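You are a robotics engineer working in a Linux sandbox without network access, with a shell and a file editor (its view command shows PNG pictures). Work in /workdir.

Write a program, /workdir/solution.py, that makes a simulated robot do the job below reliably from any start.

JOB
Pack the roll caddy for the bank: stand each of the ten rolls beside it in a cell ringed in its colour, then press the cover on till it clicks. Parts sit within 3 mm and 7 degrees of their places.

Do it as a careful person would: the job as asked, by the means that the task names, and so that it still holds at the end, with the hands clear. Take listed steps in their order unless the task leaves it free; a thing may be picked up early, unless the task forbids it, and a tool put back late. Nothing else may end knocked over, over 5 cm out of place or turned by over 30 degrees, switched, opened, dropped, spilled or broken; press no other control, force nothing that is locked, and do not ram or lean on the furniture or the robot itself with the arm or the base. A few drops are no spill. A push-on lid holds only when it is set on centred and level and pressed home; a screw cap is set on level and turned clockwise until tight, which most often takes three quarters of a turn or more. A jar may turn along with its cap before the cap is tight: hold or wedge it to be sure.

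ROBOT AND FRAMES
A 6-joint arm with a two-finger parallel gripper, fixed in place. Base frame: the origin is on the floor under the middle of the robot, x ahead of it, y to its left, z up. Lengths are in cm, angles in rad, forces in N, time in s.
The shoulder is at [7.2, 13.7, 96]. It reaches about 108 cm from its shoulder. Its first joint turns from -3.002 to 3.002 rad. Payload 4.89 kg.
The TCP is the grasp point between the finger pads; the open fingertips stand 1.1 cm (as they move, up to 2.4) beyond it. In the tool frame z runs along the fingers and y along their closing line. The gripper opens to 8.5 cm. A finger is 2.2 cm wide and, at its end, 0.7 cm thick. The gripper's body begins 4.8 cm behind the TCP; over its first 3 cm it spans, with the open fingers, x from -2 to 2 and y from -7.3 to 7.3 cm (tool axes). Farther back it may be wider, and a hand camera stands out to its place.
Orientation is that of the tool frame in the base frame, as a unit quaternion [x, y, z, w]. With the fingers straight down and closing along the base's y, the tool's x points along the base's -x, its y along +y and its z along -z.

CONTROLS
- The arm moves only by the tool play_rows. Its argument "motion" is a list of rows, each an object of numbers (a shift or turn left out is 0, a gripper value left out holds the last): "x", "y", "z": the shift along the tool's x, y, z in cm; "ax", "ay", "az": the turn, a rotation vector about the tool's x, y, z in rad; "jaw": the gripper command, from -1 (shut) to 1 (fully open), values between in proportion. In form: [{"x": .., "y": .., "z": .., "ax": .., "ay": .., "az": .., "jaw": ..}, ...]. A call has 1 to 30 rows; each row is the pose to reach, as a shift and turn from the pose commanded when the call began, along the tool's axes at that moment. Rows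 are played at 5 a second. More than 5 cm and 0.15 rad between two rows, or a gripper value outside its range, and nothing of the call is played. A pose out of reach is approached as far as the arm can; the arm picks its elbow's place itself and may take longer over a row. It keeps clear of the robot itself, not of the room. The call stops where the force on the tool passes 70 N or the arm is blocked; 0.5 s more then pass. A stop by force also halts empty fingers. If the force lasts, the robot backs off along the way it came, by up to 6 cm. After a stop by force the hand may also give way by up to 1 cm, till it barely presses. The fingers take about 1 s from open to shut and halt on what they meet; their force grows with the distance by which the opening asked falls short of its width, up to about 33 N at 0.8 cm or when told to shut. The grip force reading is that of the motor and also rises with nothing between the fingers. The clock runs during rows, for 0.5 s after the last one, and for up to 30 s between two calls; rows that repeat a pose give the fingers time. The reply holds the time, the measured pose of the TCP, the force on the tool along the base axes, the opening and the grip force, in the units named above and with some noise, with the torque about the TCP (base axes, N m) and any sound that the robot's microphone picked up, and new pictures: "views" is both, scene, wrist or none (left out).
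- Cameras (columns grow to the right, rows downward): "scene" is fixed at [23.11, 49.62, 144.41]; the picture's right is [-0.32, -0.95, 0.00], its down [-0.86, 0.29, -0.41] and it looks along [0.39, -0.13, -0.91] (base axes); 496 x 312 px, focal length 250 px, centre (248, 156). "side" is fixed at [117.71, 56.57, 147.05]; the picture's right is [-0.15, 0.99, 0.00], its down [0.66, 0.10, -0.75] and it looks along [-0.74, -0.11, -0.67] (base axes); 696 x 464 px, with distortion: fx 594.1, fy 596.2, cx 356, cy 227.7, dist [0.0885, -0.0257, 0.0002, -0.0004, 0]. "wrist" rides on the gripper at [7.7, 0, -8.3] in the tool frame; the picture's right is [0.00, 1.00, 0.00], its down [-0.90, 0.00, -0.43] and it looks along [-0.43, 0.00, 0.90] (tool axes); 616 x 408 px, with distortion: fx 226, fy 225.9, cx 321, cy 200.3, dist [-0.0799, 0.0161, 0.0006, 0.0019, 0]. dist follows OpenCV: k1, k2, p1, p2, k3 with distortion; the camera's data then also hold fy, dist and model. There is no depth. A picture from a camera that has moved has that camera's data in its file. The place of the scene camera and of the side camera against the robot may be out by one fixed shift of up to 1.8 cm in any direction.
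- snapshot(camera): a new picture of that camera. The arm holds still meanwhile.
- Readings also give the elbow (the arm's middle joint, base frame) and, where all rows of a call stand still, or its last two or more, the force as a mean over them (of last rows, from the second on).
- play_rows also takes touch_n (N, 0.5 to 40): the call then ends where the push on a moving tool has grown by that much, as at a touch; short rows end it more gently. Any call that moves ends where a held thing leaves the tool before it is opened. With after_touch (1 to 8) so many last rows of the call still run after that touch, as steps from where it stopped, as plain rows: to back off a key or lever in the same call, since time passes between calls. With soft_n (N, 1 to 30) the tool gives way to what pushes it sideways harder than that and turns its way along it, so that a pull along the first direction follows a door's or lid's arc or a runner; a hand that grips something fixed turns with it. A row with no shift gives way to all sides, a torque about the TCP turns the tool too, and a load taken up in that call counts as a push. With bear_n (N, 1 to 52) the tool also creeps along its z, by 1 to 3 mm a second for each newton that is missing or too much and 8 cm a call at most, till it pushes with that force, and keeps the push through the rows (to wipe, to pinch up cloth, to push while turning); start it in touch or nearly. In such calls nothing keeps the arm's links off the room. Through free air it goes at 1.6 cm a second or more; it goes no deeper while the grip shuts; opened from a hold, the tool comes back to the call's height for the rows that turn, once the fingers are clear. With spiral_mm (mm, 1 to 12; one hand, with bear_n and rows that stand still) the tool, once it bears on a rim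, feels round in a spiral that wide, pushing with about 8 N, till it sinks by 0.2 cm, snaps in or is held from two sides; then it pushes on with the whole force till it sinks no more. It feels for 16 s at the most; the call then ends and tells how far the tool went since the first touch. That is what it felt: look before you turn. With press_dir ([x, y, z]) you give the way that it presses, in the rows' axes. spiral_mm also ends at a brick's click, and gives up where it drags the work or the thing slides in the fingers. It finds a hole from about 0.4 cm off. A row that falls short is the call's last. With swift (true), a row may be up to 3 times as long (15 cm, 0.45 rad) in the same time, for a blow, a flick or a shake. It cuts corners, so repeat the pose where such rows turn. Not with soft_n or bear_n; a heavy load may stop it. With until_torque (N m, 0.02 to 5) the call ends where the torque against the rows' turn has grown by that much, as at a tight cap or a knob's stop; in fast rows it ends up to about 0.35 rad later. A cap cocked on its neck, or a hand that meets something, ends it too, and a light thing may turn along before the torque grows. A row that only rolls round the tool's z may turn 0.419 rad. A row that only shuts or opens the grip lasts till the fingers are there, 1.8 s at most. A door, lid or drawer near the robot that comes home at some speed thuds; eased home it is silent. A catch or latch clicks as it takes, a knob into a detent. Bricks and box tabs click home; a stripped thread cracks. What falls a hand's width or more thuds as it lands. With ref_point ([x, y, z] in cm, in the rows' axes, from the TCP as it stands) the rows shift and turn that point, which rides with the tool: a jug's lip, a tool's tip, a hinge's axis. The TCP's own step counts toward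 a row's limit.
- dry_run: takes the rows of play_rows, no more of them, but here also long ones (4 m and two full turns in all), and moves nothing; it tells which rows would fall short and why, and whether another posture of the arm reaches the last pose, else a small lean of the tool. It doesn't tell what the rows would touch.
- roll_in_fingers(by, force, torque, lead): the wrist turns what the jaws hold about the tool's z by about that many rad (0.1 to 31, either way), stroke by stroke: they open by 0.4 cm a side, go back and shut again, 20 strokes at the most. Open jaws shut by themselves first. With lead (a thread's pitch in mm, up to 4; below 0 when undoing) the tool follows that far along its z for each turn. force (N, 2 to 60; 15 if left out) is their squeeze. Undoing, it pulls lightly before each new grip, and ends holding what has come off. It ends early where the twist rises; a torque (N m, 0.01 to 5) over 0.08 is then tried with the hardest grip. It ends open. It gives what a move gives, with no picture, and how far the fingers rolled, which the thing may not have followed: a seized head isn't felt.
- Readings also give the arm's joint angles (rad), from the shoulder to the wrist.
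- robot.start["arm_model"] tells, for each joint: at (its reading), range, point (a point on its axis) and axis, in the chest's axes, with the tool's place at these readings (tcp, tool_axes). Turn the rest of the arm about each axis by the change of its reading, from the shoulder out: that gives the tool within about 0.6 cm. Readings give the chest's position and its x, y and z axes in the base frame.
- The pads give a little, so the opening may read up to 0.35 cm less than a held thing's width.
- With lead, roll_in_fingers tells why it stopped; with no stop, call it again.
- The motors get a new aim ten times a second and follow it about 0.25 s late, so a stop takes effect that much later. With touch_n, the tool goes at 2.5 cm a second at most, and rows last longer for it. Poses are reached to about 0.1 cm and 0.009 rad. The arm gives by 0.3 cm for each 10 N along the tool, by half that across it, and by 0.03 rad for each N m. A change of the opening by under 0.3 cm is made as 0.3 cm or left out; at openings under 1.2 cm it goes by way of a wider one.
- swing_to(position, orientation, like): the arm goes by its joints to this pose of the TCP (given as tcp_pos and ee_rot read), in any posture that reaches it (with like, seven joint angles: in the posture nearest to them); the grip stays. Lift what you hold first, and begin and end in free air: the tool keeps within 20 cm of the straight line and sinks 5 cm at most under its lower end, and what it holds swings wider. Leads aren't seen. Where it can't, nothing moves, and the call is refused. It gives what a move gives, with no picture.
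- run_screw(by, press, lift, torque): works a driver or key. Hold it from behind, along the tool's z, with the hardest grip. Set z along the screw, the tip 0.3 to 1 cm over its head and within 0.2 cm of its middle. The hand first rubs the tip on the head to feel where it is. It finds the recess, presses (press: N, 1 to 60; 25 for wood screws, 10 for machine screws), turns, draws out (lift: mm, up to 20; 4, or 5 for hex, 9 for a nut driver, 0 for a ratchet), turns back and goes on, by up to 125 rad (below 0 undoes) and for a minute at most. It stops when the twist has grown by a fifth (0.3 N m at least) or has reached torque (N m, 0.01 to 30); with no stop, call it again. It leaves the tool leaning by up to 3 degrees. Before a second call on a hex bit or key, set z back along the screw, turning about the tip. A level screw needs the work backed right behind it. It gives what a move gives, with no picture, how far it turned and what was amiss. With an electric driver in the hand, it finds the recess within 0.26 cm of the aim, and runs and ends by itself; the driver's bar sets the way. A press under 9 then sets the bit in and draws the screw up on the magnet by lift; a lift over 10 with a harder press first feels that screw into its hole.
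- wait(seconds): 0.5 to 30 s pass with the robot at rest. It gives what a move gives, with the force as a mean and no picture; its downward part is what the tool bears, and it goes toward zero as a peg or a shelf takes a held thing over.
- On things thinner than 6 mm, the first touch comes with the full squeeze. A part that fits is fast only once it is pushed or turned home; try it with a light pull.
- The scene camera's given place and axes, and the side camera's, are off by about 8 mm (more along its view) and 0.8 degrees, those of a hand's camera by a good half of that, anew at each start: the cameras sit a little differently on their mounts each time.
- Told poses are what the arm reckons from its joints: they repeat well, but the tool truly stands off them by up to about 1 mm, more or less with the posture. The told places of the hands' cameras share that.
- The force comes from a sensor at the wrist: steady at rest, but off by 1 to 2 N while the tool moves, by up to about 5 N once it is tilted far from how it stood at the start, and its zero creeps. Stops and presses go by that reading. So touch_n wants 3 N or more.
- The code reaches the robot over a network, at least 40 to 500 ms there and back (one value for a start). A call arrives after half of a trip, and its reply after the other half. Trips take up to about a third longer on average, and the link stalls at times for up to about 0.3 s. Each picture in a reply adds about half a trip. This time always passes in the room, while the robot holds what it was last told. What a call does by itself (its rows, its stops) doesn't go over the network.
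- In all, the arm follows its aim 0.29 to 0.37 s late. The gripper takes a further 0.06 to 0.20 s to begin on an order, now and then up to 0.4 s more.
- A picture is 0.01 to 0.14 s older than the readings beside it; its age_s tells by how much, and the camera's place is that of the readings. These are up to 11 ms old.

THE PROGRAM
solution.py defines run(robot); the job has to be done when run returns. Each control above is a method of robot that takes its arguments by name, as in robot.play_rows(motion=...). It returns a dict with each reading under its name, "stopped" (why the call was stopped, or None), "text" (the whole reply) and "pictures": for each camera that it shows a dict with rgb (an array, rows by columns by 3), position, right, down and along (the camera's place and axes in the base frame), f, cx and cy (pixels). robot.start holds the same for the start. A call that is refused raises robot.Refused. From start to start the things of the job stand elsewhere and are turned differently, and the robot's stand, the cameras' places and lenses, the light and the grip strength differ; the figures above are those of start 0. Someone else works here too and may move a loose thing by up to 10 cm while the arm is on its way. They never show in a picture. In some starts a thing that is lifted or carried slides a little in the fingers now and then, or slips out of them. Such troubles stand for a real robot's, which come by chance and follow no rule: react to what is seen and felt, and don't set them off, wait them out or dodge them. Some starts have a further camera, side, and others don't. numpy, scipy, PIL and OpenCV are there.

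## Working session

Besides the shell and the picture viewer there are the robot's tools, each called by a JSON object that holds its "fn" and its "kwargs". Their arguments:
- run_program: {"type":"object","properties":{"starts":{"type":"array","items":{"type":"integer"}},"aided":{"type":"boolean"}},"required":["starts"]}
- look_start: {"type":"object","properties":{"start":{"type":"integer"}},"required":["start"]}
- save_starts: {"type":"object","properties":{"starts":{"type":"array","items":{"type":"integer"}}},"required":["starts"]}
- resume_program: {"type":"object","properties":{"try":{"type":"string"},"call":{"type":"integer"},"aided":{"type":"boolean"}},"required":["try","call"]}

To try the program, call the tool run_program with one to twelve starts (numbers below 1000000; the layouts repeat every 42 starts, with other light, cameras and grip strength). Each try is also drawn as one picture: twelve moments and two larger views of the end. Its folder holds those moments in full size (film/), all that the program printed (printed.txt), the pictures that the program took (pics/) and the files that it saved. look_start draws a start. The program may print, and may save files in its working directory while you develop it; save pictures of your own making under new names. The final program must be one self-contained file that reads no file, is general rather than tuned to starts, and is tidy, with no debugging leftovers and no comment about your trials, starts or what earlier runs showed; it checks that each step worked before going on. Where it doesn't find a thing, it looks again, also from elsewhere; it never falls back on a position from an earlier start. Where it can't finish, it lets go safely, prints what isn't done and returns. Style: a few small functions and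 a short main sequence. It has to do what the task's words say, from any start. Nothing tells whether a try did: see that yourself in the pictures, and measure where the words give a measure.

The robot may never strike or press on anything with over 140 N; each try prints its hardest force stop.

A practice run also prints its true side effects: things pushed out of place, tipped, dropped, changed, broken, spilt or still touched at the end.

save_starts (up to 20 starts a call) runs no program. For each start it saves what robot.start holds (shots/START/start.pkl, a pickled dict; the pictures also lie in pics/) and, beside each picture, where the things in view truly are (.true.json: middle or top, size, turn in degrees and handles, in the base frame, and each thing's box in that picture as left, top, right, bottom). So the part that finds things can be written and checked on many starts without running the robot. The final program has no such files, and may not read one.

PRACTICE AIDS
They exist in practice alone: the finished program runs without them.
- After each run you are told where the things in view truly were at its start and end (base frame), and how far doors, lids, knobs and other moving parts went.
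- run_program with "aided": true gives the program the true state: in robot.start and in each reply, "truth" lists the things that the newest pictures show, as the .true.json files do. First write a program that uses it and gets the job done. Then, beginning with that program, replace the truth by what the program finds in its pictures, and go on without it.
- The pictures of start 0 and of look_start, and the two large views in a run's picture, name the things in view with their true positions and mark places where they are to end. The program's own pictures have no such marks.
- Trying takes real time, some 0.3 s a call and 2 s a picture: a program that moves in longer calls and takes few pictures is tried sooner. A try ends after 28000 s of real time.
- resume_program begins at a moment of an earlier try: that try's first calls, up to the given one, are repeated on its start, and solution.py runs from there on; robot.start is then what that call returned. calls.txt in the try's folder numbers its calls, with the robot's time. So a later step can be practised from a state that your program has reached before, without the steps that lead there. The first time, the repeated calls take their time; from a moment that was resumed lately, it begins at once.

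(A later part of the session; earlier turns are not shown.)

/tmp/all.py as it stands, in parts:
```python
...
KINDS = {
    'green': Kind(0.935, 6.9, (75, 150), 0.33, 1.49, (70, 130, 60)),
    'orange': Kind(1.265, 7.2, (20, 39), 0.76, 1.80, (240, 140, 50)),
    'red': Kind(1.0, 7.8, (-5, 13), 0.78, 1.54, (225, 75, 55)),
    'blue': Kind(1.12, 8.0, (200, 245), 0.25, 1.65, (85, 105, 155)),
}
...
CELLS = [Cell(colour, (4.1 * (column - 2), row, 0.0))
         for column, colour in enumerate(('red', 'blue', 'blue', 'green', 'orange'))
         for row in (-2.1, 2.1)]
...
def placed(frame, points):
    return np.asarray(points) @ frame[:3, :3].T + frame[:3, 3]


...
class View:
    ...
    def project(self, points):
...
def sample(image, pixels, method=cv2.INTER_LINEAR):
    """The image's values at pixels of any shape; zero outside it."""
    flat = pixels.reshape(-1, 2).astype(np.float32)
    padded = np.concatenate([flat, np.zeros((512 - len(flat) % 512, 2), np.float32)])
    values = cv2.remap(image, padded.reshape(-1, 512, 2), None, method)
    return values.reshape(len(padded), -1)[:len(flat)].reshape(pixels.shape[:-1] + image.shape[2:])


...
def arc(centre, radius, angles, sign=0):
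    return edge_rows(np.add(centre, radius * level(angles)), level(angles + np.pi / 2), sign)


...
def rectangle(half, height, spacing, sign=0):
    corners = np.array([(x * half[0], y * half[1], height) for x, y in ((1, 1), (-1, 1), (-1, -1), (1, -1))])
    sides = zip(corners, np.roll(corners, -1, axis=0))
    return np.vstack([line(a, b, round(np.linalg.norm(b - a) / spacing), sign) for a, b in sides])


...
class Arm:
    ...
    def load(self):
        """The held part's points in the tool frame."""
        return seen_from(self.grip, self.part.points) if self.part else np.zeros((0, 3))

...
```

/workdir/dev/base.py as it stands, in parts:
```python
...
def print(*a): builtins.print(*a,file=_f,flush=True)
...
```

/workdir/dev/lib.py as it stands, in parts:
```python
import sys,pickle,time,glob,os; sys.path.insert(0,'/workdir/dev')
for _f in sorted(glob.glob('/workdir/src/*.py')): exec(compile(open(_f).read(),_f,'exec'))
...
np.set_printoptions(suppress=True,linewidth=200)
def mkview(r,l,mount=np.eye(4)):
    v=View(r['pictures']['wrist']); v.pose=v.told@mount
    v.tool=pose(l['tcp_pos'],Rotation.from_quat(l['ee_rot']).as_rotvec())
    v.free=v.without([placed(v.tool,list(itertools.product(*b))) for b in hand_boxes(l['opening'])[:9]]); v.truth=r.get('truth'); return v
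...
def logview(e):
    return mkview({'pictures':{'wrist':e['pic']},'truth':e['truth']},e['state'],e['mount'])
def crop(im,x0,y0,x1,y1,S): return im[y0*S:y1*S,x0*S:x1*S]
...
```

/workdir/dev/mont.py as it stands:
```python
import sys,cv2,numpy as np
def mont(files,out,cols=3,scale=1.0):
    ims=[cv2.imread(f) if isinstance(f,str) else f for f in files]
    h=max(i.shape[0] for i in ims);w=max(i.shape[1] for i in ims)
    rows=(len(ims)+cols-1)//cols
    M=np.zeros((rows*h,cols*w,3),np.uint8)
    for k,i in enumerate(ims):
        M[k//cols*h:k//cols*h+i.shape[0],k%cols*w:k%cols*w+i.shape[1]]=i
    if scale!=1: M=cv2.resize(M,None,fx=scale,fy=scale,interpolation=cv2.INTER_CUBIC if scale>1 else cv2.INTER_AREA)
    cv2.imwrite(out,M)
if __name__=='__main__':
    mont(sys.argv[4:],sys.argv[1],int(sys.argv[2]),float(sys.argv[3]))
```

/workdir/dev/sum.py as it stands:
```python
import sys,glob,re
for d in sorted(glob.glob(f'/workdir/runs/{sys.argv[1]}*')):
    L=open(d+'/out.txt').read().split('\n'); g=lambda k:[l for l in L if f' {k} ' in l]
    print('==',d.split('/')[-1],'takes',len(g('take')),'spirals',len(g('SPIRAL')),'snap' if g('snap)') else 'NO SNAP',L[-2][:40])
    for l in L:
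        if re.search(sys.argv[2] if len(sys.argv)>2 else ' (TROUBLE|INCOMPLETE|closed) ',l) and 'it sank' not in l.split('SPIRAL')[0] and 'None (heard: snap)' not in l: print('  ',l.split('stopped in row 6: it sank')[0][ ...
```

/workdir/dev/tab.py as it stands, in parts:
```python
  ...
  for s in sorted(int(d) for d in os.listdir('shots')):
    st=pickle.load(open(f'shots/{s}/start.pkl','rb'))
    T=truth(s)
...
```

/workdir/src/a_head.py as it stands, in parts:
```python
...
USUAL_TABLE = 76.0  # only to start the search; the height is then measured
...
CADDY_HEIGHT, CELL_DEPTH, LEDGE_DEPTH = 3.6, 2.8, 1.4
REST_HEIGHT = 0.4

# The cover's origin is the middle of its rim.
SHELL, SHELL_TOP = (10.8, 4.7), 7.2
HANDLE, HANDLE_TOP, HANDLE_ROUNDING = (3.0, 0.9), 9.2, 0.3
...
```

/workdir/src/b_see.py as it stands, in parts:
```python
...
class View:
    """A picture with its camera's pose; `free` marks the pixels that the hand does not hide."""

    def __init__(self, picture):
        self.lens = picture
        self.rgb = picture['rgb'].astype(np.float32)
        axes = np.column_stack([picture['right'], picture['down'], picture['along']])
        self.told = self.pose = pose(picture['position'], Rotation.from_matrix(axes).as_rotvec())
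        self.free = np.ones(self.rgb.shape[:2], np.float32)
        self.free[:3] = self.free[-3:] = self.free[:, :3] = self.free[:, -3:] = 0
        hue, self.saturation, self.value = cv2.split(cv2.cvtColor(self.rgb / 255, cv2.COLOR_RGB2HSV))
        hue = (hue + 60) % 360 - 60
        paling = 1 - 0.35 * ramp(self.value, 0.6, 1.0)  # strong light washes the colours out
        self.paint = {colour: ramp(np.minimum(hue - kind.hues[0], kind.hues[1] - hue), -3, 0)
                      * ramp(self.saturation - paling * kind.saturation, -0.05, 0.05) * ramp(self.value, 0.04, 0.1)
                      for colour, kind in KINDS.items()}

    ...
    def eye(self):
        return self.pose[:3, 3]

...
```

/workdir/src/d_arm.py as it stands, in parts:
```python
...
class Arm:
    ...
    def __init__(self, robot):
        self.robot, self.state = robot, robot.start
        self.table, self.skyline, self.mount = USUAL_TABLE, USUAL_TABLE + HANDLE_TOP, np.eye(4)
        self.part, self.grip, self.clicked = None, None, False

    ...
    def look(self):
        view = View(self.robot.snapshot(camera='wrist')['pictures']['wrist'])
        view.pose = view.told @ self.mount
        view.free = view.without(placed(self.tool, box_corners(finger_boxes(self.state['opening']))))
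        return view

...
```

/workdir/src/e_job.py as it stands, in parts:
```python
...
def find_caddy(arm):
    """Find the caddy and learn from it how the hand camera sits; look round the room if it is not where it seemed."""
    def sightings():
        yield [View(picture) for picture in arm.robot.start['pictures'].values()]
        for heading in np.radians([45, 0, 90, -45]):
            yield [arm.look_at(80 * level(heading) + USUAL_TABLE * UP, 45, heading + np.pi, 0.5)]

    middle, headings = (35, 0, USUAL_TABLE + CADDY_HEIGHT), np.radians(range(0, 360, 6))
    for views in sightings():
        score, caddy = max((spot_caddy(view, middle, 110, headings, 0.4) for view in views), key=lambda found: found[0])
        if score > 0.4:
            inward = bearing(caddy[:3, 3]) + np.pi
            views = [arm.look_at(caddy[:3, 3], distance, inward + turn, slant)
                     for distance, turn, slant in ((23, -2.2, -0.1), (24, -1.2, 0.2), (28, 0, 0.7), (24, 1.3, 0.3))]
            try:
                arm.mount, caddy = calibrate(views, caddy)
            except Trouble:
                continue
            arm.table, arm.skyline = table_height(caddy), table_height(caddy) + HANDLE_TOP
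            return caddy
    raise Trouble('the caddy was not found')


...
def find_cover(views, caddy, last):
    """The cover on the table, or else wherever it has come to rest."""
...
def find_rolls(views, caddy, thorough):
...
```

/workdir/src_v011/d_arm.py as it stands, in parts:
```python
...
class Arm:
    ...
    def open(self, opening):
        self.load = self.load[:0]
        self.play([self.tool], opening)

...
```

View /tmp/v.png

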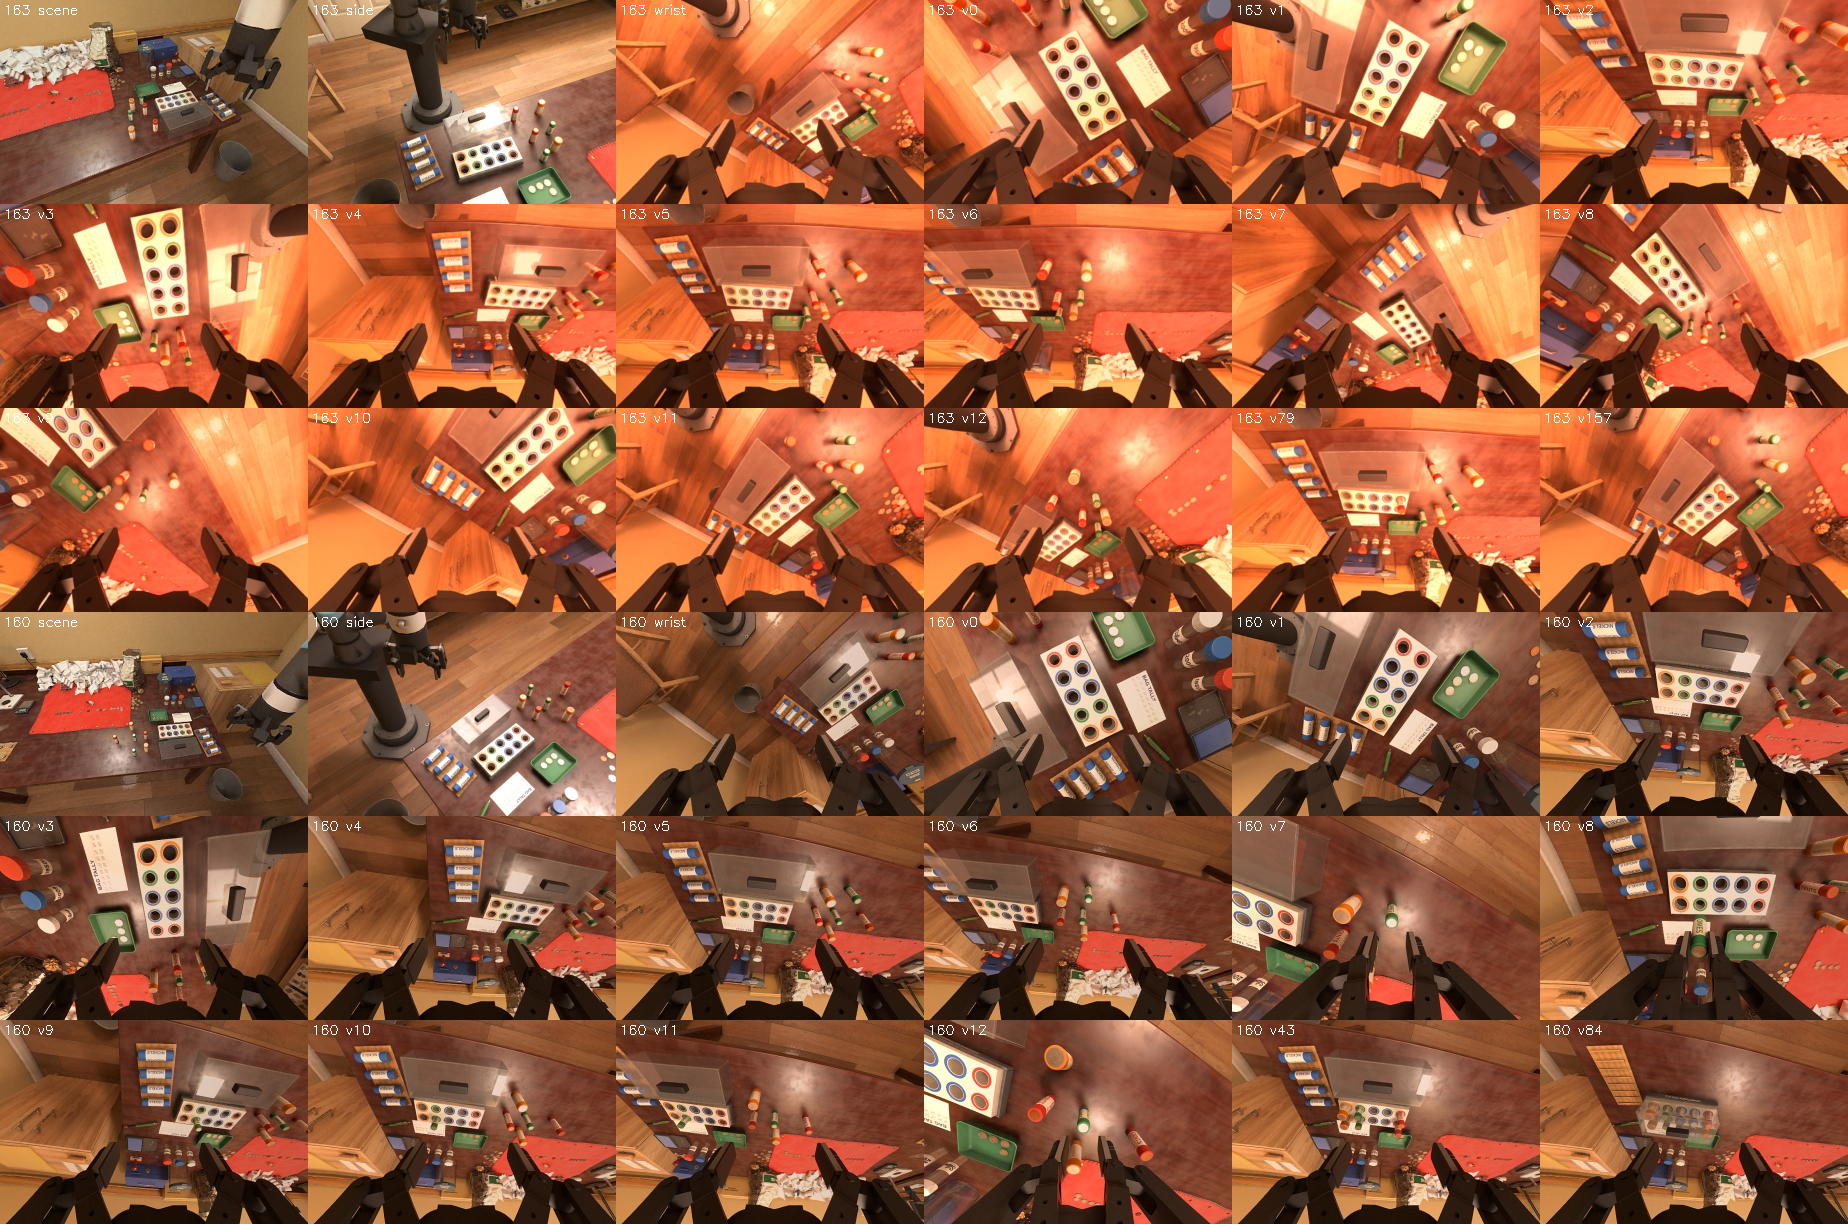

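```bash
cd /workdir && cat > /tmp/cal2.py <<'E'
import sys; sys.path.insert(0,'/workdir/dev')
from lib import *
R=[]
for d in glob.glob('/workdir/shots/*'):
    s=pickle.load(open(d+'/start.pkl','rb')); P=s['pictures']
    w=P['wrist']['rgb'].astype(float).mean((0,1))
    R.append((np.r_[np.log(w[0]/w[1]),np.log(w[2]/w[1]),np.log(w[1])],d.split('/')[-1],w,P))
X=np.array([r[0] for r in R]); m=np.median(X,0); s=1.48*np.median(abs(X-m),0); print(m,s,len(R))
R.sort(key=lambda r:-abs((r[0]-m)/s).max())
for r in R[:14]: print(r[1],((r[0]-m)/s).round(1),r[2].round())
ims=[]
for r in R[:24]:
    im=cv2.resize(r[3]['wrist']['rgb'][...,::-1],(308,204),interpolation=cv2.INTER_AREA); cv2.putText(im,r[1],(3,14),0,.45,(255,255,255),1); ims.append(im)
mont(ims,'/tmp/v.png',6)
E
python /tmp/cal2.py
```

```text
[ 0.35027271 -0.3284245   4.43684098] [0.04087517 0.04112516 0.11238834] 128
163 [ 7.3 -6.   1.8] [198. 103.  58.]
161 [ 0.  -0.9 -5. ] [68. 48. 33.]
178 [-1.6  3.6  1.5] [133. 100.  83.]
104 [ 3.5 -1.  -2.4] [106.  65.  45.]
111 [-3.3  1.3 -0.6] [98. 79. 60.]
121 [ 1.  -2.2 -3.2] [87. 59. 39.]
188 [ 1.2 -1.7 -3.1] [89. 59. 40.]
38 [-0.   3.  -1.1] [106.  74.  61.]
152 [-1.   0.9  2.9] [160. 118.  88.]
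151 [ 1.5  1.4 -2.8] [93. 61. 47.]
12 [-0.4  0.9  2.5] [157. 112.  84.]
176 [-0.7  2.1 -2.5] [88. 64. 50.]
17 [-0.4 -1.7 -2.4] [90. 64. 43.]
160 [ 2.1 -2.3 -0.9] [118.  77.  50.]
```

View /tmp/v.png

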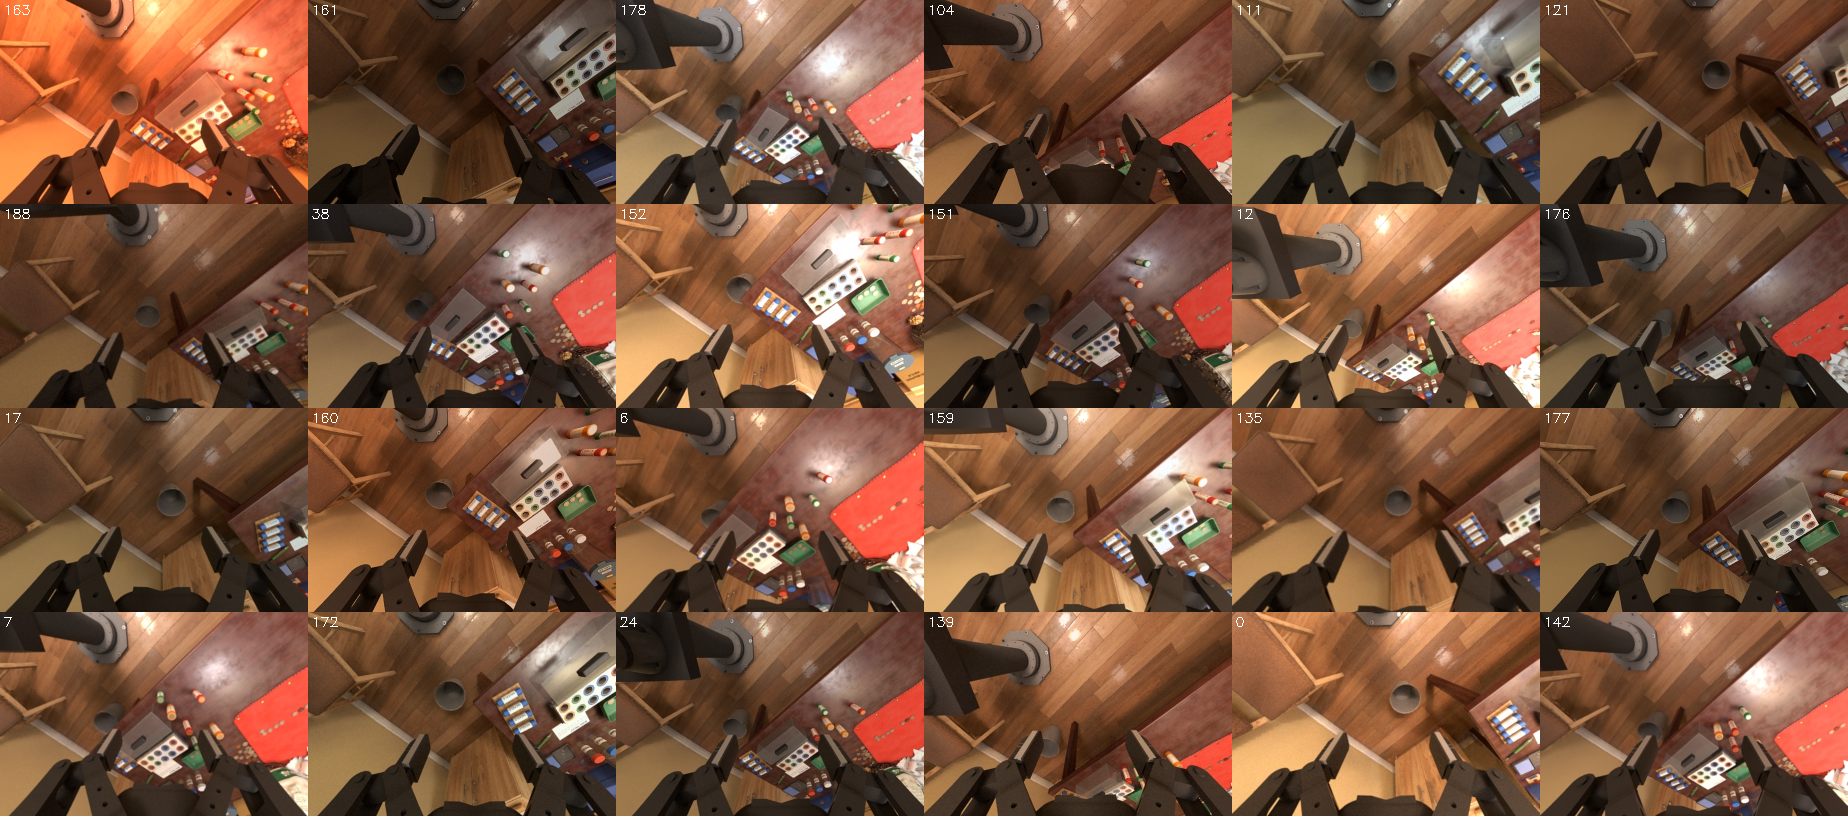

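```bash
cd /workdir && cat > /tmp/cal4.py <<'E'
import sys; sys.path.insert(0,'/workdir/dev')
from lib import *
D={}
for f in sorted(glob.glob('/tmp/first_*.pkl')):
    L=pickle.load(open(f,'rb')); name=f[11:-4]
    C=[n for e in L for n in e['notes'] if n[0]=='caddy'][0][1][1]; mount=L[5]['mount']
    rows=[]
    for e in L[:4]:
        e['mount']=mount; v=logview(e)
        def col(P):
            px=v.project(placed(C,P)); ok=sample(v.free,px)>.9; return np.median(sample(v.rgb,px)[ok],0)
        A=np.arange(24)*np.pi/12
        r=[col(np.vstack([arc(c.place,KINDS[k].ring-.2,A)[:,:3] for c in CELLS if c.colour==k])) for k in KINDS]
        r.append(col(np.vstack([arc(c.place,.4,A)[:,:3] for c in CELLS])))
        r.append(col(np.array([(4.1*(i-1.5),y,0) for i in range(4) for y in (-3.7,0,3.7)])))
        r.append(col(rectangle((12,6),-3.6,1)[:,:3]))
        r.append(np.median(v.rgb[-30:,200:400].reshape(-1,3),0))
        r.append(v.rgb.mean((0,1)))
        rows.append(r)
    D[name]=np.array(rows)
pickle.dump(D,open('/tmp/cal4.pkl','wb'))
print('green orange red blue hole top table palm mean')
X=np.array(list(D.values()))
print('median by view'); 
for v in np.median(X,0): print(' '.join(str(c.astype(int)) for c in v))
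for k,x in D.items():
    if k[-3:] in('163','161','160','133','t13','rt0','t17','t20','131'): print(k,' '.join(str(c.astype(int)) for c in np.median(x,0)))
E
python /tmp/cal4.py
```

```text
green orange red blue hole top table palm mean
median by view
[112 158  99] [241 160  83] [235 126 106] [128 142 184] [46 34 26] [253 246 229] [107  79  68] [52 38 29] [123  96  79]
[112 157  97] [236 158  87] [238 122 101] [119 136 178] [59 47 39] [254 253 230] [106  78  67] [57 43 32] [117  93  75]
[118 158 100] [235 163  94] [226 138 117] [131 144 178] [120  96  75] [253 250 231] [145 129 111] [32 21 11] [134  97  74]
[120 165 107] [245 154  78] [229 133 114] [138 150 187] [53 42 32] [253 251 233] [112  84  72] [38 24 14] [119  90  72]
010_start0 [145 184 125] [245 184 113] [239 159 138] [158 171 208] [75 60 51] [253 253 246] [133  96  82] [46 31 21] [140 108  87]
011_start13 [101 140  90] [215 139  71] [207 120  99] [114 127 155] [45 37 30] [235 228 200] [95 72 61] [36 27 18] [103  83  65]
011_start17 [ 95 138  89] [203 140  79] [199 108  94] [106 123 161] [45 36 29] [217 223 207] [87 67 59] [33 24 16] [99 81 68]
011_start20 [140 183 125] [242 181 116] [235 151 132] [148 164 201] [63 52 40] [251 253 247] [117  93  78] [48 34 24] [133 107  83]
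014_start131 [101 148  89] [239 148  70] [229 115  97] [116 129 171] [51 41 35] [254 241 217] [108  79  68] [46 31 21] [114  87  70]
014_start133 [124 178 114] [242 174 102] [238 150 132] [141 160 207] [62 51 43] [254 254 254] [118  87  75] [55 39 28] [135 106  88]
014_start160 [108 137  74] [235 140  66] [226 107  81] [123 118 142] [54 36 25] [247 218 186] [107  71  54] [44 26 15] [123  84  60]
014_start161 [69 93 57] [154  93  45] [146  77  63] [ 79  85 105] [28 21 16] [166 155 135] [67 46 38] [86 52 33] [75 52 39]
014_start163 [189 167  82] [247 168  76] [242 140  93] [201 150 149] [98 50 29] [254 249 192] [187  97  63] [74 32 15] [180 102  65]
```

```bash
cd /workdir && cp -r src src_v014 && python - <<'E'
import re
p='src/b_see.py'; s=open(p).read()
s=s.replace('''    """A picture with its camera's pose; `free` marks the pixels that the hand does not hide."""

    def __init__(self, picture):''','''    """A picture with its camera's pose; `free` marks the pixels that the hand does not hide.

    Colours are judged with the camera's cast taken out, except in the highlights, which it has clipped.
    """

    def __init__(self, picture, cast=(1.0, 1.0, 1.0)):''')
s=s.replace('''        hue, self.saturation, self.value = cv2.split(cv2.cvtColor(self.rgb / 255, cv2.COLOR_RGB2HSV))
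''','''        knees = np.minimum(0.84, 0.92 * np.asarray(cast))
        balanced = [np.interp(channel / 255, (0, knee, 1), (0, knee / gain, 1))
                    for channel, knee, gain in zip(cv2.split(self.rgb), knees, cast)]
        hue, self.saturation, self.value = cv2.split(cv2.cvtColor(np.float32(np.dstack(balanced)), cv2.COLOR_RGB2HSV))
''')
s+='''

def colour_cast(views, caddy):
    """How much stronger than in plain light the camera shows red, green and blue, going by the darker rings."""
    rings = [[arc(cell.place, KINDS[colour].ring - 0.2, np.arange(24) * np.pi / 12)[:, :3]
              for cell in CELLS if cell.colour == colour] for colour in ('green', 'blue')]
    seen = [[np.median(sample(view.rgb, view.project(placed(caddy, np.vstack(points)))), axis=0) for points in rings]
            for view in views]
    return np.median(seen, axis=0).mean(0) / DARK_RINGS_RGB
'''
open(p,'w').write(s)
p='src/a_head.py'; s=open(p).read()
s=s.replace('REST_HEIGHT = 0.4\n','REST_HEIGHT = 0.4\nDARK_RINGS_RGB = (122, 151, 141)  # the mean of the green and the blue rings in plain light\n')
open(p,'w').write(s)
p='src/d_arm.py'; s=open(p).read()
s=s.replace("self.table, self.skyline, self.mount = USUAL_TABLE, USUAL_TABLE + HANDLE_TOP, np.eye(4)","self.table, self.skyline = USUAL_TABLE, USUAL_TABLE + HANDLE_TOP\n        self.mount, self.cast = np.eye(4), np.ones(3)")
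s=s.replace("['pictures']['wrist'])","['pictures']['wrist'], self.cast)")
open(p,'w').write(s)
p='src/e_job.py'; s=open(p).read()
s=s.replace("            arm.table, arm.skyline = table_height","            arm.cast = colour_cast(views, caddy)\n            arm.table, arm.skyline = table_height")
open(p,'w').write(s)
p='dev/lib.py'; s=open(p).read()
s=s.replace("def mkview(r,l,mount=np.eye(4)):\n    v=View(r['pictures']['wrist'])","def mkview(r,l,mount=np.eye(4),cast=(1,1,1)):\n    v=View(r['pictures']['wrist'],cast)")
s=s.replace("e['state'],e['mount'])","e['state'],e['mount'],e.get('cast',(1,1,1)))")
s+='''
def setcast(L):
    C=[n for e in L[:13] for n in e['notes'] if n[0]=='caddy'][0][1][1]
    for e in L[:4]: e['mount']=L[5]['mount']
    cast=colour_cast([logview(e) for e in L[:4]],C)
    for e in L: e['cast']=cast
    return cast,C
'''
open(p,'w').write(s)
E
cat > dev/t10.py <<'E'
# first survey of each run, with and without the colour correction, optionally under a made-up cast
from lib import *
import lib,json
gain=np.array(eval(sys.argv[1])) if len(sys.argv)>1 else np.ones(3); step=int(sys.argv[2]) if len(sys.argv)>2 else 1
for f in sorted(glob.glob('/tmp/first_*.pkl'))[::-step]:
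    L=pickle.load(open(f,'rb')); name=f[11:-4]
    for e in L: e['pic']['rgb']=np.clip(e['pic']['rgb']*gain,0,255).astype(np.uint8)
    cast,C=setcast(L); out=f'{name:13s} {cast.round(2)}'
    for use in ((0,1) if (gain==1).all() else (1,)):
        for e in L: e['cast']=cast if use else (1,1,1)
        views=[logview(e) for e in L[4:7]]; rec=[]; lib.note=lambda *a: rec.append(a)
        loose,seated=find_rolls(views,C,False); cover=find_cover(views,C,None)
        F={a[1]:sorted(a[2],key=lambda x:-x[1]) for a in rec if a[0]=='found'}
        out+=' | %d+%d '%(len(loose),len(seated))+' '.join('%s%.2f'%(c[0],min([x[0] for x in F.get(c,[]) if x[1]>.52][:4 if c=='blue' else 2]+[9])) for c in KINDS)+' sunk%.2f cover%.2f'%(max(a[2].max() for a in rec if a[0]=='sunk'),cover.support)
    print(out,flush=True)
E
time python dev/t10.py
```

```text
014_start166  [1.03 1.07 1.07] | 10+0 g0.63 o0.79 r0.75 b0.86 sunk0.11 cover0.70 | 10+0 g0.63 o0.78 r0.75 b0.85 sunk0.09 cover0.70
014_start165  [0.94 0.97 0.99] | 10+0 g0.62 o0.65 r0.66 b0.88 sunk0.11 cover0.86 | 10+0 g0.58 o0.67 r0.67 b0.86 sunk0.11 cover0.86
014_start164  [0.93 0.92 0.95] | 10+0 g0.60 o0.78 r0.49 b0.75 sunk0.30 cover0.64 | 10+0 g0.61 o0.80 r0.50 b0.75 sunk0.31 cover0.64
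014_start163  [1.6  1.05 0.82] | 1+1 g9.00 o9.00 r0.60 b9.00 sunk0.27 cover0.45 | 10+0 g0.52 o0.60 r0.43 b0.77 sunk0.01 cover0.81
014_start162  [1.25 1.19 1.21] | 10+0 g0.36 o0.60 r0.47 b0.78 sunk0.04 cover0.58 | 10+0 g0.41 o0.38 r0.39 b0.80 sunk0.09 cover0.58
014_start161  [0.61 0.59 0.58] | 9+0 g0.53 o0.71 r0.84 b0.76 sunk0.18 cover0.50 | 9+0 g0.57 o0.67 r0.84 b0.78 sunk0.21 cover0.50
014_start160  [0.95 0.85 0.77] | 10+0 g0.56 o0.64 r0.82 b0.71 sunk0.16 cover0.79 | 10+0 g0.66 o0.71 r0.81 b0.76 sunk0.11 cover0.79
014_start137  [1.13 1.09 1.07] | 10+0 g0.45 o0.51 r0.54 b0.87 sunk0.16 cover0.56 | 10+0 g0.47 o0.46 r0.49 b0.88 sunk0.18 cover0.56
014_start136  [1.08 1.05 1.01] | 10+0 g0.45 o0.60 r0.48 b0.72 sunk0.17 cover0.57 | 10+0 g0.46 o0.57 r0.47 b0.73 sunk0.22 cover0.57
014_start134  [1.21 1.14 1.17] | 10+0 g0.49 o0.65 r0.51 b0.80 sunk0.11 cover0.51 | 10+0 g0.54 o0.63 r0.46 b0.82 sunk0.12 cover0.51
014_start133  [1.09 1.12 1.14] | 10+0 g0.54 o0.66 r0.67 b0.73 sunk0.07 cover0.76 | 10+0 g0.53 o0.61 r0.67 b0.71 sunk0.06 cover0.76
014_start131  [0.89 0.92 0.93] | 10+0 g0.67 o0.70 r0.69 b0.67 sunk0.08 cover0.71 | 10+0 g0.66 o0.72 r0.70 b0.66 sunk0.07 cover0.69
013_start33   [1.   1.02 1.05] | 10+0 g0.61 o0.50 r0.58 b0.76 sunk0.14 cover0.72 | 10+0 g0.60 o0.50 r0.59 b0.75 sunk0.13 cover0.72
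013_start32   [1.1  1.1  1.12] | 10+0 g0.58 o0.58 r0.60 b0.76 sunk0.13 cover0.60 | 10+0 g0.58 o0.56 r0.60 b0.75 sunk0.13 cover0.60
013_start31   [1.09 1.08 1.09] | 10+0 g0.59 o0.69 r0.51 b0.85 sunk0.15 cover0.74 | 10+0 g0.59 o0.68 r0.49 b0.85 sunk0.16 cover0.74
013_start30   [1.04 1.01 1.02] | 10+0 g0.58 o0.51 r0.68 b0.84 sunk0.03 cover0.92 | 10+0 g0.60 o0.50 r0.67 b0.84 sunk0.04 cover0.92
013_start29   [1.05 1.05 1.07] | 10+0 g0.51 o0.65 r0.65 b0.85 sunk0.04 cover0.84 | 10+0 g0.51 o0.63 r0.66 b0.85 sunk0.04 cover0.84
013_start28   [0.95 0.95 0.96] | 10+0 g0.65 o0.60 r0.68 b0.86 sunk0.10 cover0.66 | 10+0 g0.65 o0.61 r0.69 b0.85 sunk0.10 cover0.66
012_start27   [1.14 1.12 1.08] | 10+0 g0.47 o0.72 r0.64 b0.72 sunk0.16 cover0.79 | 10+0 g0.49 o0.68 r0.62 b0.74 sunk0.16 cover0.79
012_start26   [0.98 0.97 0.95] | 10+0 g0.66 o0.58 r0.52 b0.86 sunk0.19 cover0.88 | 10+0 g0.67 o0.58 r0.51 b0.88 sunk0.19 cover0.88
012_start25   [0.96 0.94 0.91] | 10+0 g0.61 o0.67 r0.58 b0.73 sunk0.22 cover0.82 | 10+0 g0.62 o0.67 r0.56 b0.76 sunk0.22 cover0.82
012_start24   [0.77 0.78 0.8 ] | 10+0 g0.65 o0.75 r0.60 b0.84 sunk0.07 cover0.48 | 10+0 g0.64 o0.74 r0.65 b0.82 sunk0.07 cover0.48
012_start23   [0.99 0.99 0.96] | 10+0 g0.67 o0.50 r0.55 b0.79 sunk0.18 cover0.82 | 10+0 g0.67 o0.51 r0.54 b0.80 sunk0.18 cover0.82
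012_start22   [1.06 1.08 1.13] | 10+0 g0.60 o0.74 r0.49 b0.85 sunk0.13 cover0.78 | 10+0 g0.57 o0.75 r0.51 b0.82 sunk0.13 cover0.78
011_start41   [0.93 0.97 0.99] | 10+0 g0.75 o0.76 r0.58 b0.76 sunk0.04 cover0.83 | 10+0 g0.72 o0.75 r0.63 b0.72 sunk0.05 cover0.83
011_start21   [1.   0.97 0.99] | 10+0 g0.53 o0.76 r0.57 b0.81 sunk0.14 cover0.49 | 10+0 g0.54 o0.76 r0.56 b0.82 sunk0.16 cover0.49
011_start20   [1.18 1.15 1.16] | 10+0 g0.61 o0.75 r0.53 b0.81 sunk0.11 cover0.83 | 10+0 g0.63 o0.70 r0.46 b0.82 sunk0.11 cover0.83
011_start19   [1.1  1.08 1.13] | 10+0 g0.61 o0.67 r0.64 b0.85 sunk0.17 cover0.79 | 10+0 g0.61 o0.66 r0.64 b0.84 sunk0.17 cover0.79
011_start18   [0.94 1.01 1.05] | 10+0 g0.52 o0.61 r0.40 b0.87 sunk0.03 cover0.79 | 10+0 g0.42 o0.62 r0.42 b0.84 sunk0.03 cover0.79
Still running in the background as job /tmp/bash_jobs.1000/8d932e294fd1 (pid 5584).
```

```bash
cd /workdir && sleep 200; cat /tmp/bash_jobs.1000/8d932e294fd1/stdout | tail -11; cat > /tmp/sunk.py <<'E'
import sys; sys.path.insert(0,'/workdir/dev')
from lib import *
import collections
for d in sorted(glob.glob('/workdir/runs/01[124]_*')):
    if '163' in d: continue
    L=pickle.load(open(d+'/log.pkl','rb')); S=[]
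    for e in L:
        N={n[1]:n[2] for n in e['notes'] if n[0]=='sunk'}
        if len(N)==4: S.append(N)
    if not S: continue
    own=np.array([[N[c.colour][i] for i,c in enumerate(CELLS)] for N in S])
    oth=np.array([[max(N[k][i] for k in KINDS if k!=c.colour) for i,c in enumerate(CELLS)] for N in S])
    occ=np.maximum.accumulate(own>.3,0)
    print(d[-12:],'empty max %.2f'%own[~occ].max(),CELLS[np.where(occ,-9,own).max(0).argmax()].colour,'occupied min %.2f'%own[occ].min(),CELLS[np.where(occ,own,9).min(0).argmin()].colour,'other: empty %.2f'%oth[~occ].max(),np.where(occ,-9,oth).max(0).argmax(),'occ %.2f'%oth[occ].max())
E
python /tmp/sunk.py; python dev/sum.py 014_start161 'INCOMPL|found|cover' | cut -c1-330 | head -24;  python dev/sum.py 014_start160 'TROUBLE|gripped|take blue'
```

```text
011_start17   [0.83 0.87 0.89] | 10+0 g0.64 o0.71 r0.56 b0.76 sunk0.20 cover0.72 | 10+0 g0.60 o0.75 r0.63 b0.74 sunk0.15 cover0.72
011_start16   [0.99 1.   1.02] | 10+0 g0.64 o0.46 r0.44 b0.87 sunk0.25 cover0.60 | 10+0 g0.64 o0.47 r0.45 b0.86 sunk0.23 cover0.60
011_start15   [0.95 0.9  0.88] | 10+0 g0.45 o0.69 r0.23 b0.64 sunk0.16 cover0.83 | 10+0 g0.47 o0.69 r0.21 b0.66 sunk0.18 cover0.83
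011_start14   [0.78 0.82 0.8 ] | 10+0 g0.69 o0.80 r0.65 b0.73 sunk0.06 cover0.51 | 10+0 g0.68 o0.79 r0.70 b0.72 sunk0.06 cover0.51
011_start13   [0.89 0.89 0.87] | 10+0 g0.51 o0.69 r0.58 b0.72 sunk0.11 cover0.75 | 10+0 g0.51 o0.71 r0.58 b0.73 sunk0.11 cover0.75
010_start9    [0.91 0.96 0.94] | 10+0 g0.66 o0.61 r0.61 b0.88 sunk0.09 cover0.61 | 10+0 g0.62 o0.62 r0.61 b0.88 sunk0.07 cover0.61
010_start6    [1.08 1.03 1.03] | 10+0 g0.44 o0.67 r0.60 b0.85 sunk0.03 cover0.90 | 10+0 g0.47 o0.67 r0.56 b0.86 sunk0.03 cover0.90
010_start4    [1.08 1.06 1.03] | 9+0 g0.56 o0.78 r0.79 b0.65 sunk0.04 cover0.52 | 9+0 g0.59 o0.79 r0.78 b0.65 sunk0.04 cover0.52
010_start3    [0.95 0.97 1.03] | 9+0 g0.51 o0.64 r0.58 b0.89 sunk0.00 cover0.91 | 9+0 g0.51 o0.66 r0.63 b0.88 sunk0.01 cover0.91
010_start2    [0.89 0.84 0.84] | 10+0 g0.59 o0.68 r0.67 b0.88 sunk0.02 cover0.89 | 10+0 g0.65 o0.70 r0.68 b0.88 sunk0.03 cover0.89
010_start0    [1.24 1.18 1.18] | 10+0 g0.53 o0.69 r0.45 b0.88 sunk0.03 cover0.70 | 10+0 g0.60 o0.67 r0.37 b0.89 sunk0.03 cover0.70
/011_start13 empty max 0.11 red occupied min 0.63 red other: empty 0.09 9 occ 0.00
/011_start14 empty max 0.04 blue occupied min 0.57 green other: empty 0.06 5 occ 0.00
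/011_start15 empty max 0.01 orange occupied min 0.66 orange other: empty 0.18 1 occ 0.00
/011_start16 empty max 0.00 red occupied min 0.40 orange other: empty 0.25 1 occ 0.00
/011_start17 empty max 0.01 blue occupied min 0.41 red other: empty 0.23 1 occ 0.00
/011_start18 empty max 0.04 blue occupied min 0.60 red other: empty 0.04 1 occ -0.00
/011_start19 empty max 0.02 blue occupied min 0.55 red other: empty 0.17 1 occ 0.00
/011_start20 empty max 0.00 red occupied min 0.30 red other: empty 0.12 1 occ -0.00
/011_start21 empty max 0.00 red occupied min 0.46 red other: empty 0.15 1 occ 0.00
/011_start41 empty max 0.06 blue occupied min 0.63 red other: empty 0.04 1 occ 0.00
/012_start22 empty max 0.03 blue occupied min 0.51 red other: empty 0.15 1 occ 0.00
/012_start23 empty max 0.01 orange occupied min 0.63 orange other: empty 0.19 1 occ 0.00
/012_start24 empty max 0.05 blue occupied min 0.62 red other: empty 0.10 9 occ -0.00
/012_start25 empty max 0.01 green occupied min 0.53 orange other: empty 0.22 1 occ 0.00
/012_start26 empty max 0.00 red occupied min 0.56 orange other: empty 0.20 1 occ 0.00
/012_start27 empty max 0.00 red occupied min 0.58 blue other: empty 0.25 1 occ -0.00
014_start131 empty max 0.02 blue occupied min 0.72 orange other: empty 0.10 3 occ 0.02
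014_start133 empty max 0.03 blue occupied min 0.69 red other: empty 0.07 0 occ 0.00
014_start134 empty max 0.01 red occupied min 0.57 blue other: empty 0.14 1 occ 0.02
014_start136 empty max 0.00 red occupied min 0.72 red other: empty 0.20 1 occ 0.00
014_start137 empty max 0.00 red occupied min 0.56 red other: empty 0.20 1 occ 0.00
014_start160 empty max 0.01 orange occupied min 0.55 green other: empty 0.22 3 occ 0.01
014_start161 empty max 0.04 blue occupied min 0.65 orange other: empty 0.18 1 occ 0.00
014_start162 empty max 0.01 blue occupied min 0.51 green other: empty 0.07 9 occ 0.00
014_start164 empty max 0.01 blue occupied min 0.62 red other: empty 0.33 1 occ 0.00
014_start165 empty max 0.02 blue occupied min 0.65 red other: empty 0.14 1 occ 0.02
014_start166 empty max 0.03 blue occupied min 0.68 red other: empty 0.18 1 occ 0.02
== 014_start161 takes 12 spirals 0 snap 975 v83 c287 END 1532.14
   41 v6 c14 cover S0.50[42.39 45.29 75.98]
   41 v6 c14 found green ((0.63 0.75 |[40.92 69.96 79.43]) (0.53 0.71 |[30.42 77.65 79.43]) (0.21 0.26 -[45.61 75.23 77.04]) (0.19 0.39 -[53.04 74.53 77.  ]) (0.18 0.24 |[54.1  69.66 79.43]) (0.20 0.35 -
   41 v6 c14 found orange ((0.72 0.61 |[30.55 61.12 79.58]) (0.71 0.75 |[34.12 74.66 79.58]) (0.21 0.19 -[55.37 23.83 77.41]) (0.25 0.44 -[65.48 99.44 77.43]) (0.05 0.33 -[56.16 32.8  77.57]) (0.12 0.35 
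   41 v6 c14 found red ((0.84 0.74 |[36.41 65.62 79.88]) (0.59 0.47 |[29.15 66.76 79.88]) (0.28 0.48 -[94.87 71.2  76.98]) (0.16 0.32 |[74.77 68.14 79.88]) (0.20 0.38 |[75.98 66.53 79.88]) (0.10 0.26 -[3
   41 v6 c14 found blue ((0.84 0.74 -[55.59 32.67 77.47]) (0.80 0.80 -[64.6  42.28 77.49]) (0.81 0.69 -[58.61 35.88 77.45]) (0.76 0.71 -[61.56 39.06 77.48]) (0.30 0.36 |[71.47 71.47 79.98]) (0.23 0.19 |[
   41 v6 c14 INCOMPLETE (9 0)
   73 v9 c20 cover S0.55[42.4  45.29 75.98]
   73 v9 c20 found green ((0.59 0.63 |[40.89 69.99 79.43]) (0.51 0.63 |[30.38 77.65 79.43]) (0.28 0.30 -[51.32 72.23 76.88]) (0.21 0.33 -[53.74 74.45 76.99]) (0.14 0.26 -[59.06 69.95 76.83]) (0.13 0.25 |
   73 v9 c20 found orange ((0.73 0.68 |[34.11 74.66 79.58]) (0.70 0.56 |[30.55 61.14 79.58]) (0.21 0.43 -[ 65.09 100.    77.59]))
   73 v9 c20 found red ((0.82 0.66 |[36.38 65.63 79.88]) (0.61 0.52 |[29.16 66.75 79.88]) (0.13 0.27 |[74.79 68.08 79.88]) (0.19 0.27 |[75.11 66.38 79.88]) (0.15 0.29 -[92.83 68.54 77.13]) (0.09 0.27 |[9
   73 v9 c20 found blue ((0.89 0.67 -[55.67 32.75 77.42]) (0.87 0.67 -[58.68 35.96 77.4 ]) (0.83 0.74 -[64.63 42.32 77.47]) (0.78 0.65 -[61.6  39.11 77.46]) (0.28 0.26 |[70.72 71.22 79.98]) (0.16 0.16 |[
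   131 v14 c40 cover S0.50[42.42 45.3  75.98]
   131 v14 c40 found green ((0.51 0.63 |[30.44 77.68 79.43]) (0.14 0.38 -[51.29 71.77 77.51]) (0.15 0.40 -[53.11 74.75 76.85]) (0.18 0.27 |[54.1  69.73 79.43]) (0.14 0.21 |[56.18 67.92 79.43]) (0.09 0.35
   131 v14 c40 found orange ((0.67 0.69 |[34.14 74.69 79.58]) (0.65 0.58 |[30.58 61.14 79.58]) (0.17 0.19 -[55.8  23.58 77.48]) (0.17 0.44 -[65.39 98.77 77.43]) (0.12 0.27 -[68.99 18.4  77.37]) (0.16 0.3
   131 v14 c40 found red ((0.84 0.73 |[36.44 65.63 79.88]) (0.58 0.47 |[29.14 66.74 79.88]) (0.28 0.35 -[94.42 70.78 77.24]) (0.25 0.28 |[75.31 67.46 79.88]) (0.19 0.32 -[33.37 61.94 77.06]) (0.17 0.34 |
   131 v14 c40 found blue ((0.86 0.75 -[55.67 32.7  77.47]) (0.82 0.67 -[58.65 35.89 77.47]) (0.83 0.74 -[64.61 42.29 77.51]) (0.70 0.69 -[61.66 39.09 77.47]) (0.29 0.43 |[71.47 71.41 79.98]) (0.23 0.23 
   131 v14 c40 INCOMPLETE (8 1)
   163 v17 c46 cover S0.55[42.42 45.29 75.98]
   163 v17 c46 found green ((0.51 0.62 |[30.37 77.64 79.43]) (0.23 0.25 -[51.21 72.21 77.14]) (0.17 0.36 -[53.24 75.   76.68]) (0.14 0.24 |[53.03 70.51 79.43]) (0.09 0.23 -[59.23 70.52 77.32]))
   163 v17 c46 found orange ((0.69 0.68 |[34.12 74.66 79.58]) (0.66 0.57 |[30.53 61.12 79.58]) (0.11 0.45 -[ 66.72 100.72  77.22]) (0.10 0.25 -[91.13 43.9  77.48]))
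   163 v17 c46 found red ((0.82 0.65 |[36.39 65.63 79.88]) (0.62 0.55 |[29.13 66.73 79.88]) (0.21 0.26 |[75.15 66.36 79.88]) (0.16 0.27 |[74.68 68.01 79.88]) (0.20 0.32 -[92.73 68.33 77.14]) (0.12 0.28 |
   163 v17 c46 found blue ((0.90 0.71 -[55.68 32.76 77.48]) (0.88 0.67 -[58.68 35.95 77.47]) (0.84 0.70 -[64.58 42.32 77.52]) (0.74 0.69 -[61.64 39.15 77.49]) (0.27 0.26 |[70.81 71.37 79.98]) (0.17 0.21 
   203 v21 c58 cover S0.47[42.37 45.27 75.98]
== 014_start160 takes 17 spirals 0 snap 796 v85 c335 END 1133.16
   54 v7 c19 gripped 1.92 30.50 (-0.10 0.20 0.40)
   99 v12 c38 gripped 1.92 30.80 (0.20 0.30 0.30)
   144 v17 c57 gripped 2.57 30.90 (-0.40 -0.20 0.10)
   146 v17 c58 TROUBLE the orange roll slipped out of the fingers
   172 v21 c69 gripped 2.52 30.70 (-0.50 -0.70 -0.20)
   217 v26 c88 gripped 2.52 30.70 (-0.10 0.20 0.80)
   260 v31 c107 gripped 2.04 31.20 (0.10 0.00 0.40)
   304 v36 c127 gripped 1.99 30.50 (0.00 -0.10 0.20)
   344 v41 c144 take blue roll S0.85[51.53 43.13 77.39] [51.59 43.1  77.35]
   354 v41 c148 gripped 2.64 30.70 (-2.40 -1.90 0.90)
   356 v41 c149 TROUBLE the fingers missed the blue roll
   383 v45 c160 take blue roll S0.86[59.32 53.86 77.46] [59.43 53.85 77.4 ]
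   392 v45 c164 gripped 2.21 30.90 (-0.40 1.00 1.80)
   438 v50 c182 take blue roll S0.85[56.72 50.26 77.44] [56.78 50.27 77.38]
   448 v50 c186 gripped 2.21 30.70 (-0.80 1.00 -0.10)
   490 v55 c204 take blue roll S0.80[54.12 46.71 77.4 ] [54.21 46.71 77.34]
   500 v55 c208 gripped 2.69 30.70 (-1.30 0.30 -0.20)
   502 v55 c209 TROUBLE the fingers missed the blue roll
   527 v59 c219 take blue roll S0.96[51.59 42.99 77.42] [51.63 43.12 77.35]
   536 v59 c223 gripped 2.21 31.10 (0.20 0.90 2.10)
   584 v63 c241 take blue roll S0.88[26.78 81.84 77.16] [26.66 81.98 77.18]
   593 v63 c245 gripped 2.21 31.20 (-1.20 -0.10 0.70)
   634 v68 c262 take blue roll S0.93[54.2  46.61 77.41] [54.24 46.72 77.32]
   644 v68 c266 gripped 2.21 30.80 (-0.60 -0.20 2.60)
   691 v72 c284 take blue roll S0.98[26.75 81.84 77.14] [26.64 81.99 77.17]
   701 v72 c288 gripped 2.21 31.20 (-0.80 0.40 0.90)
   744 v77 c307 gripped 6.00 30.80 (0.60 0.50 0.50)
   746 v77 c308 TROUBLE the cover slipped out of the fingers
   768 v81 c319 gripped 6.00 30.60 (0.50 0.60 0.30)
```

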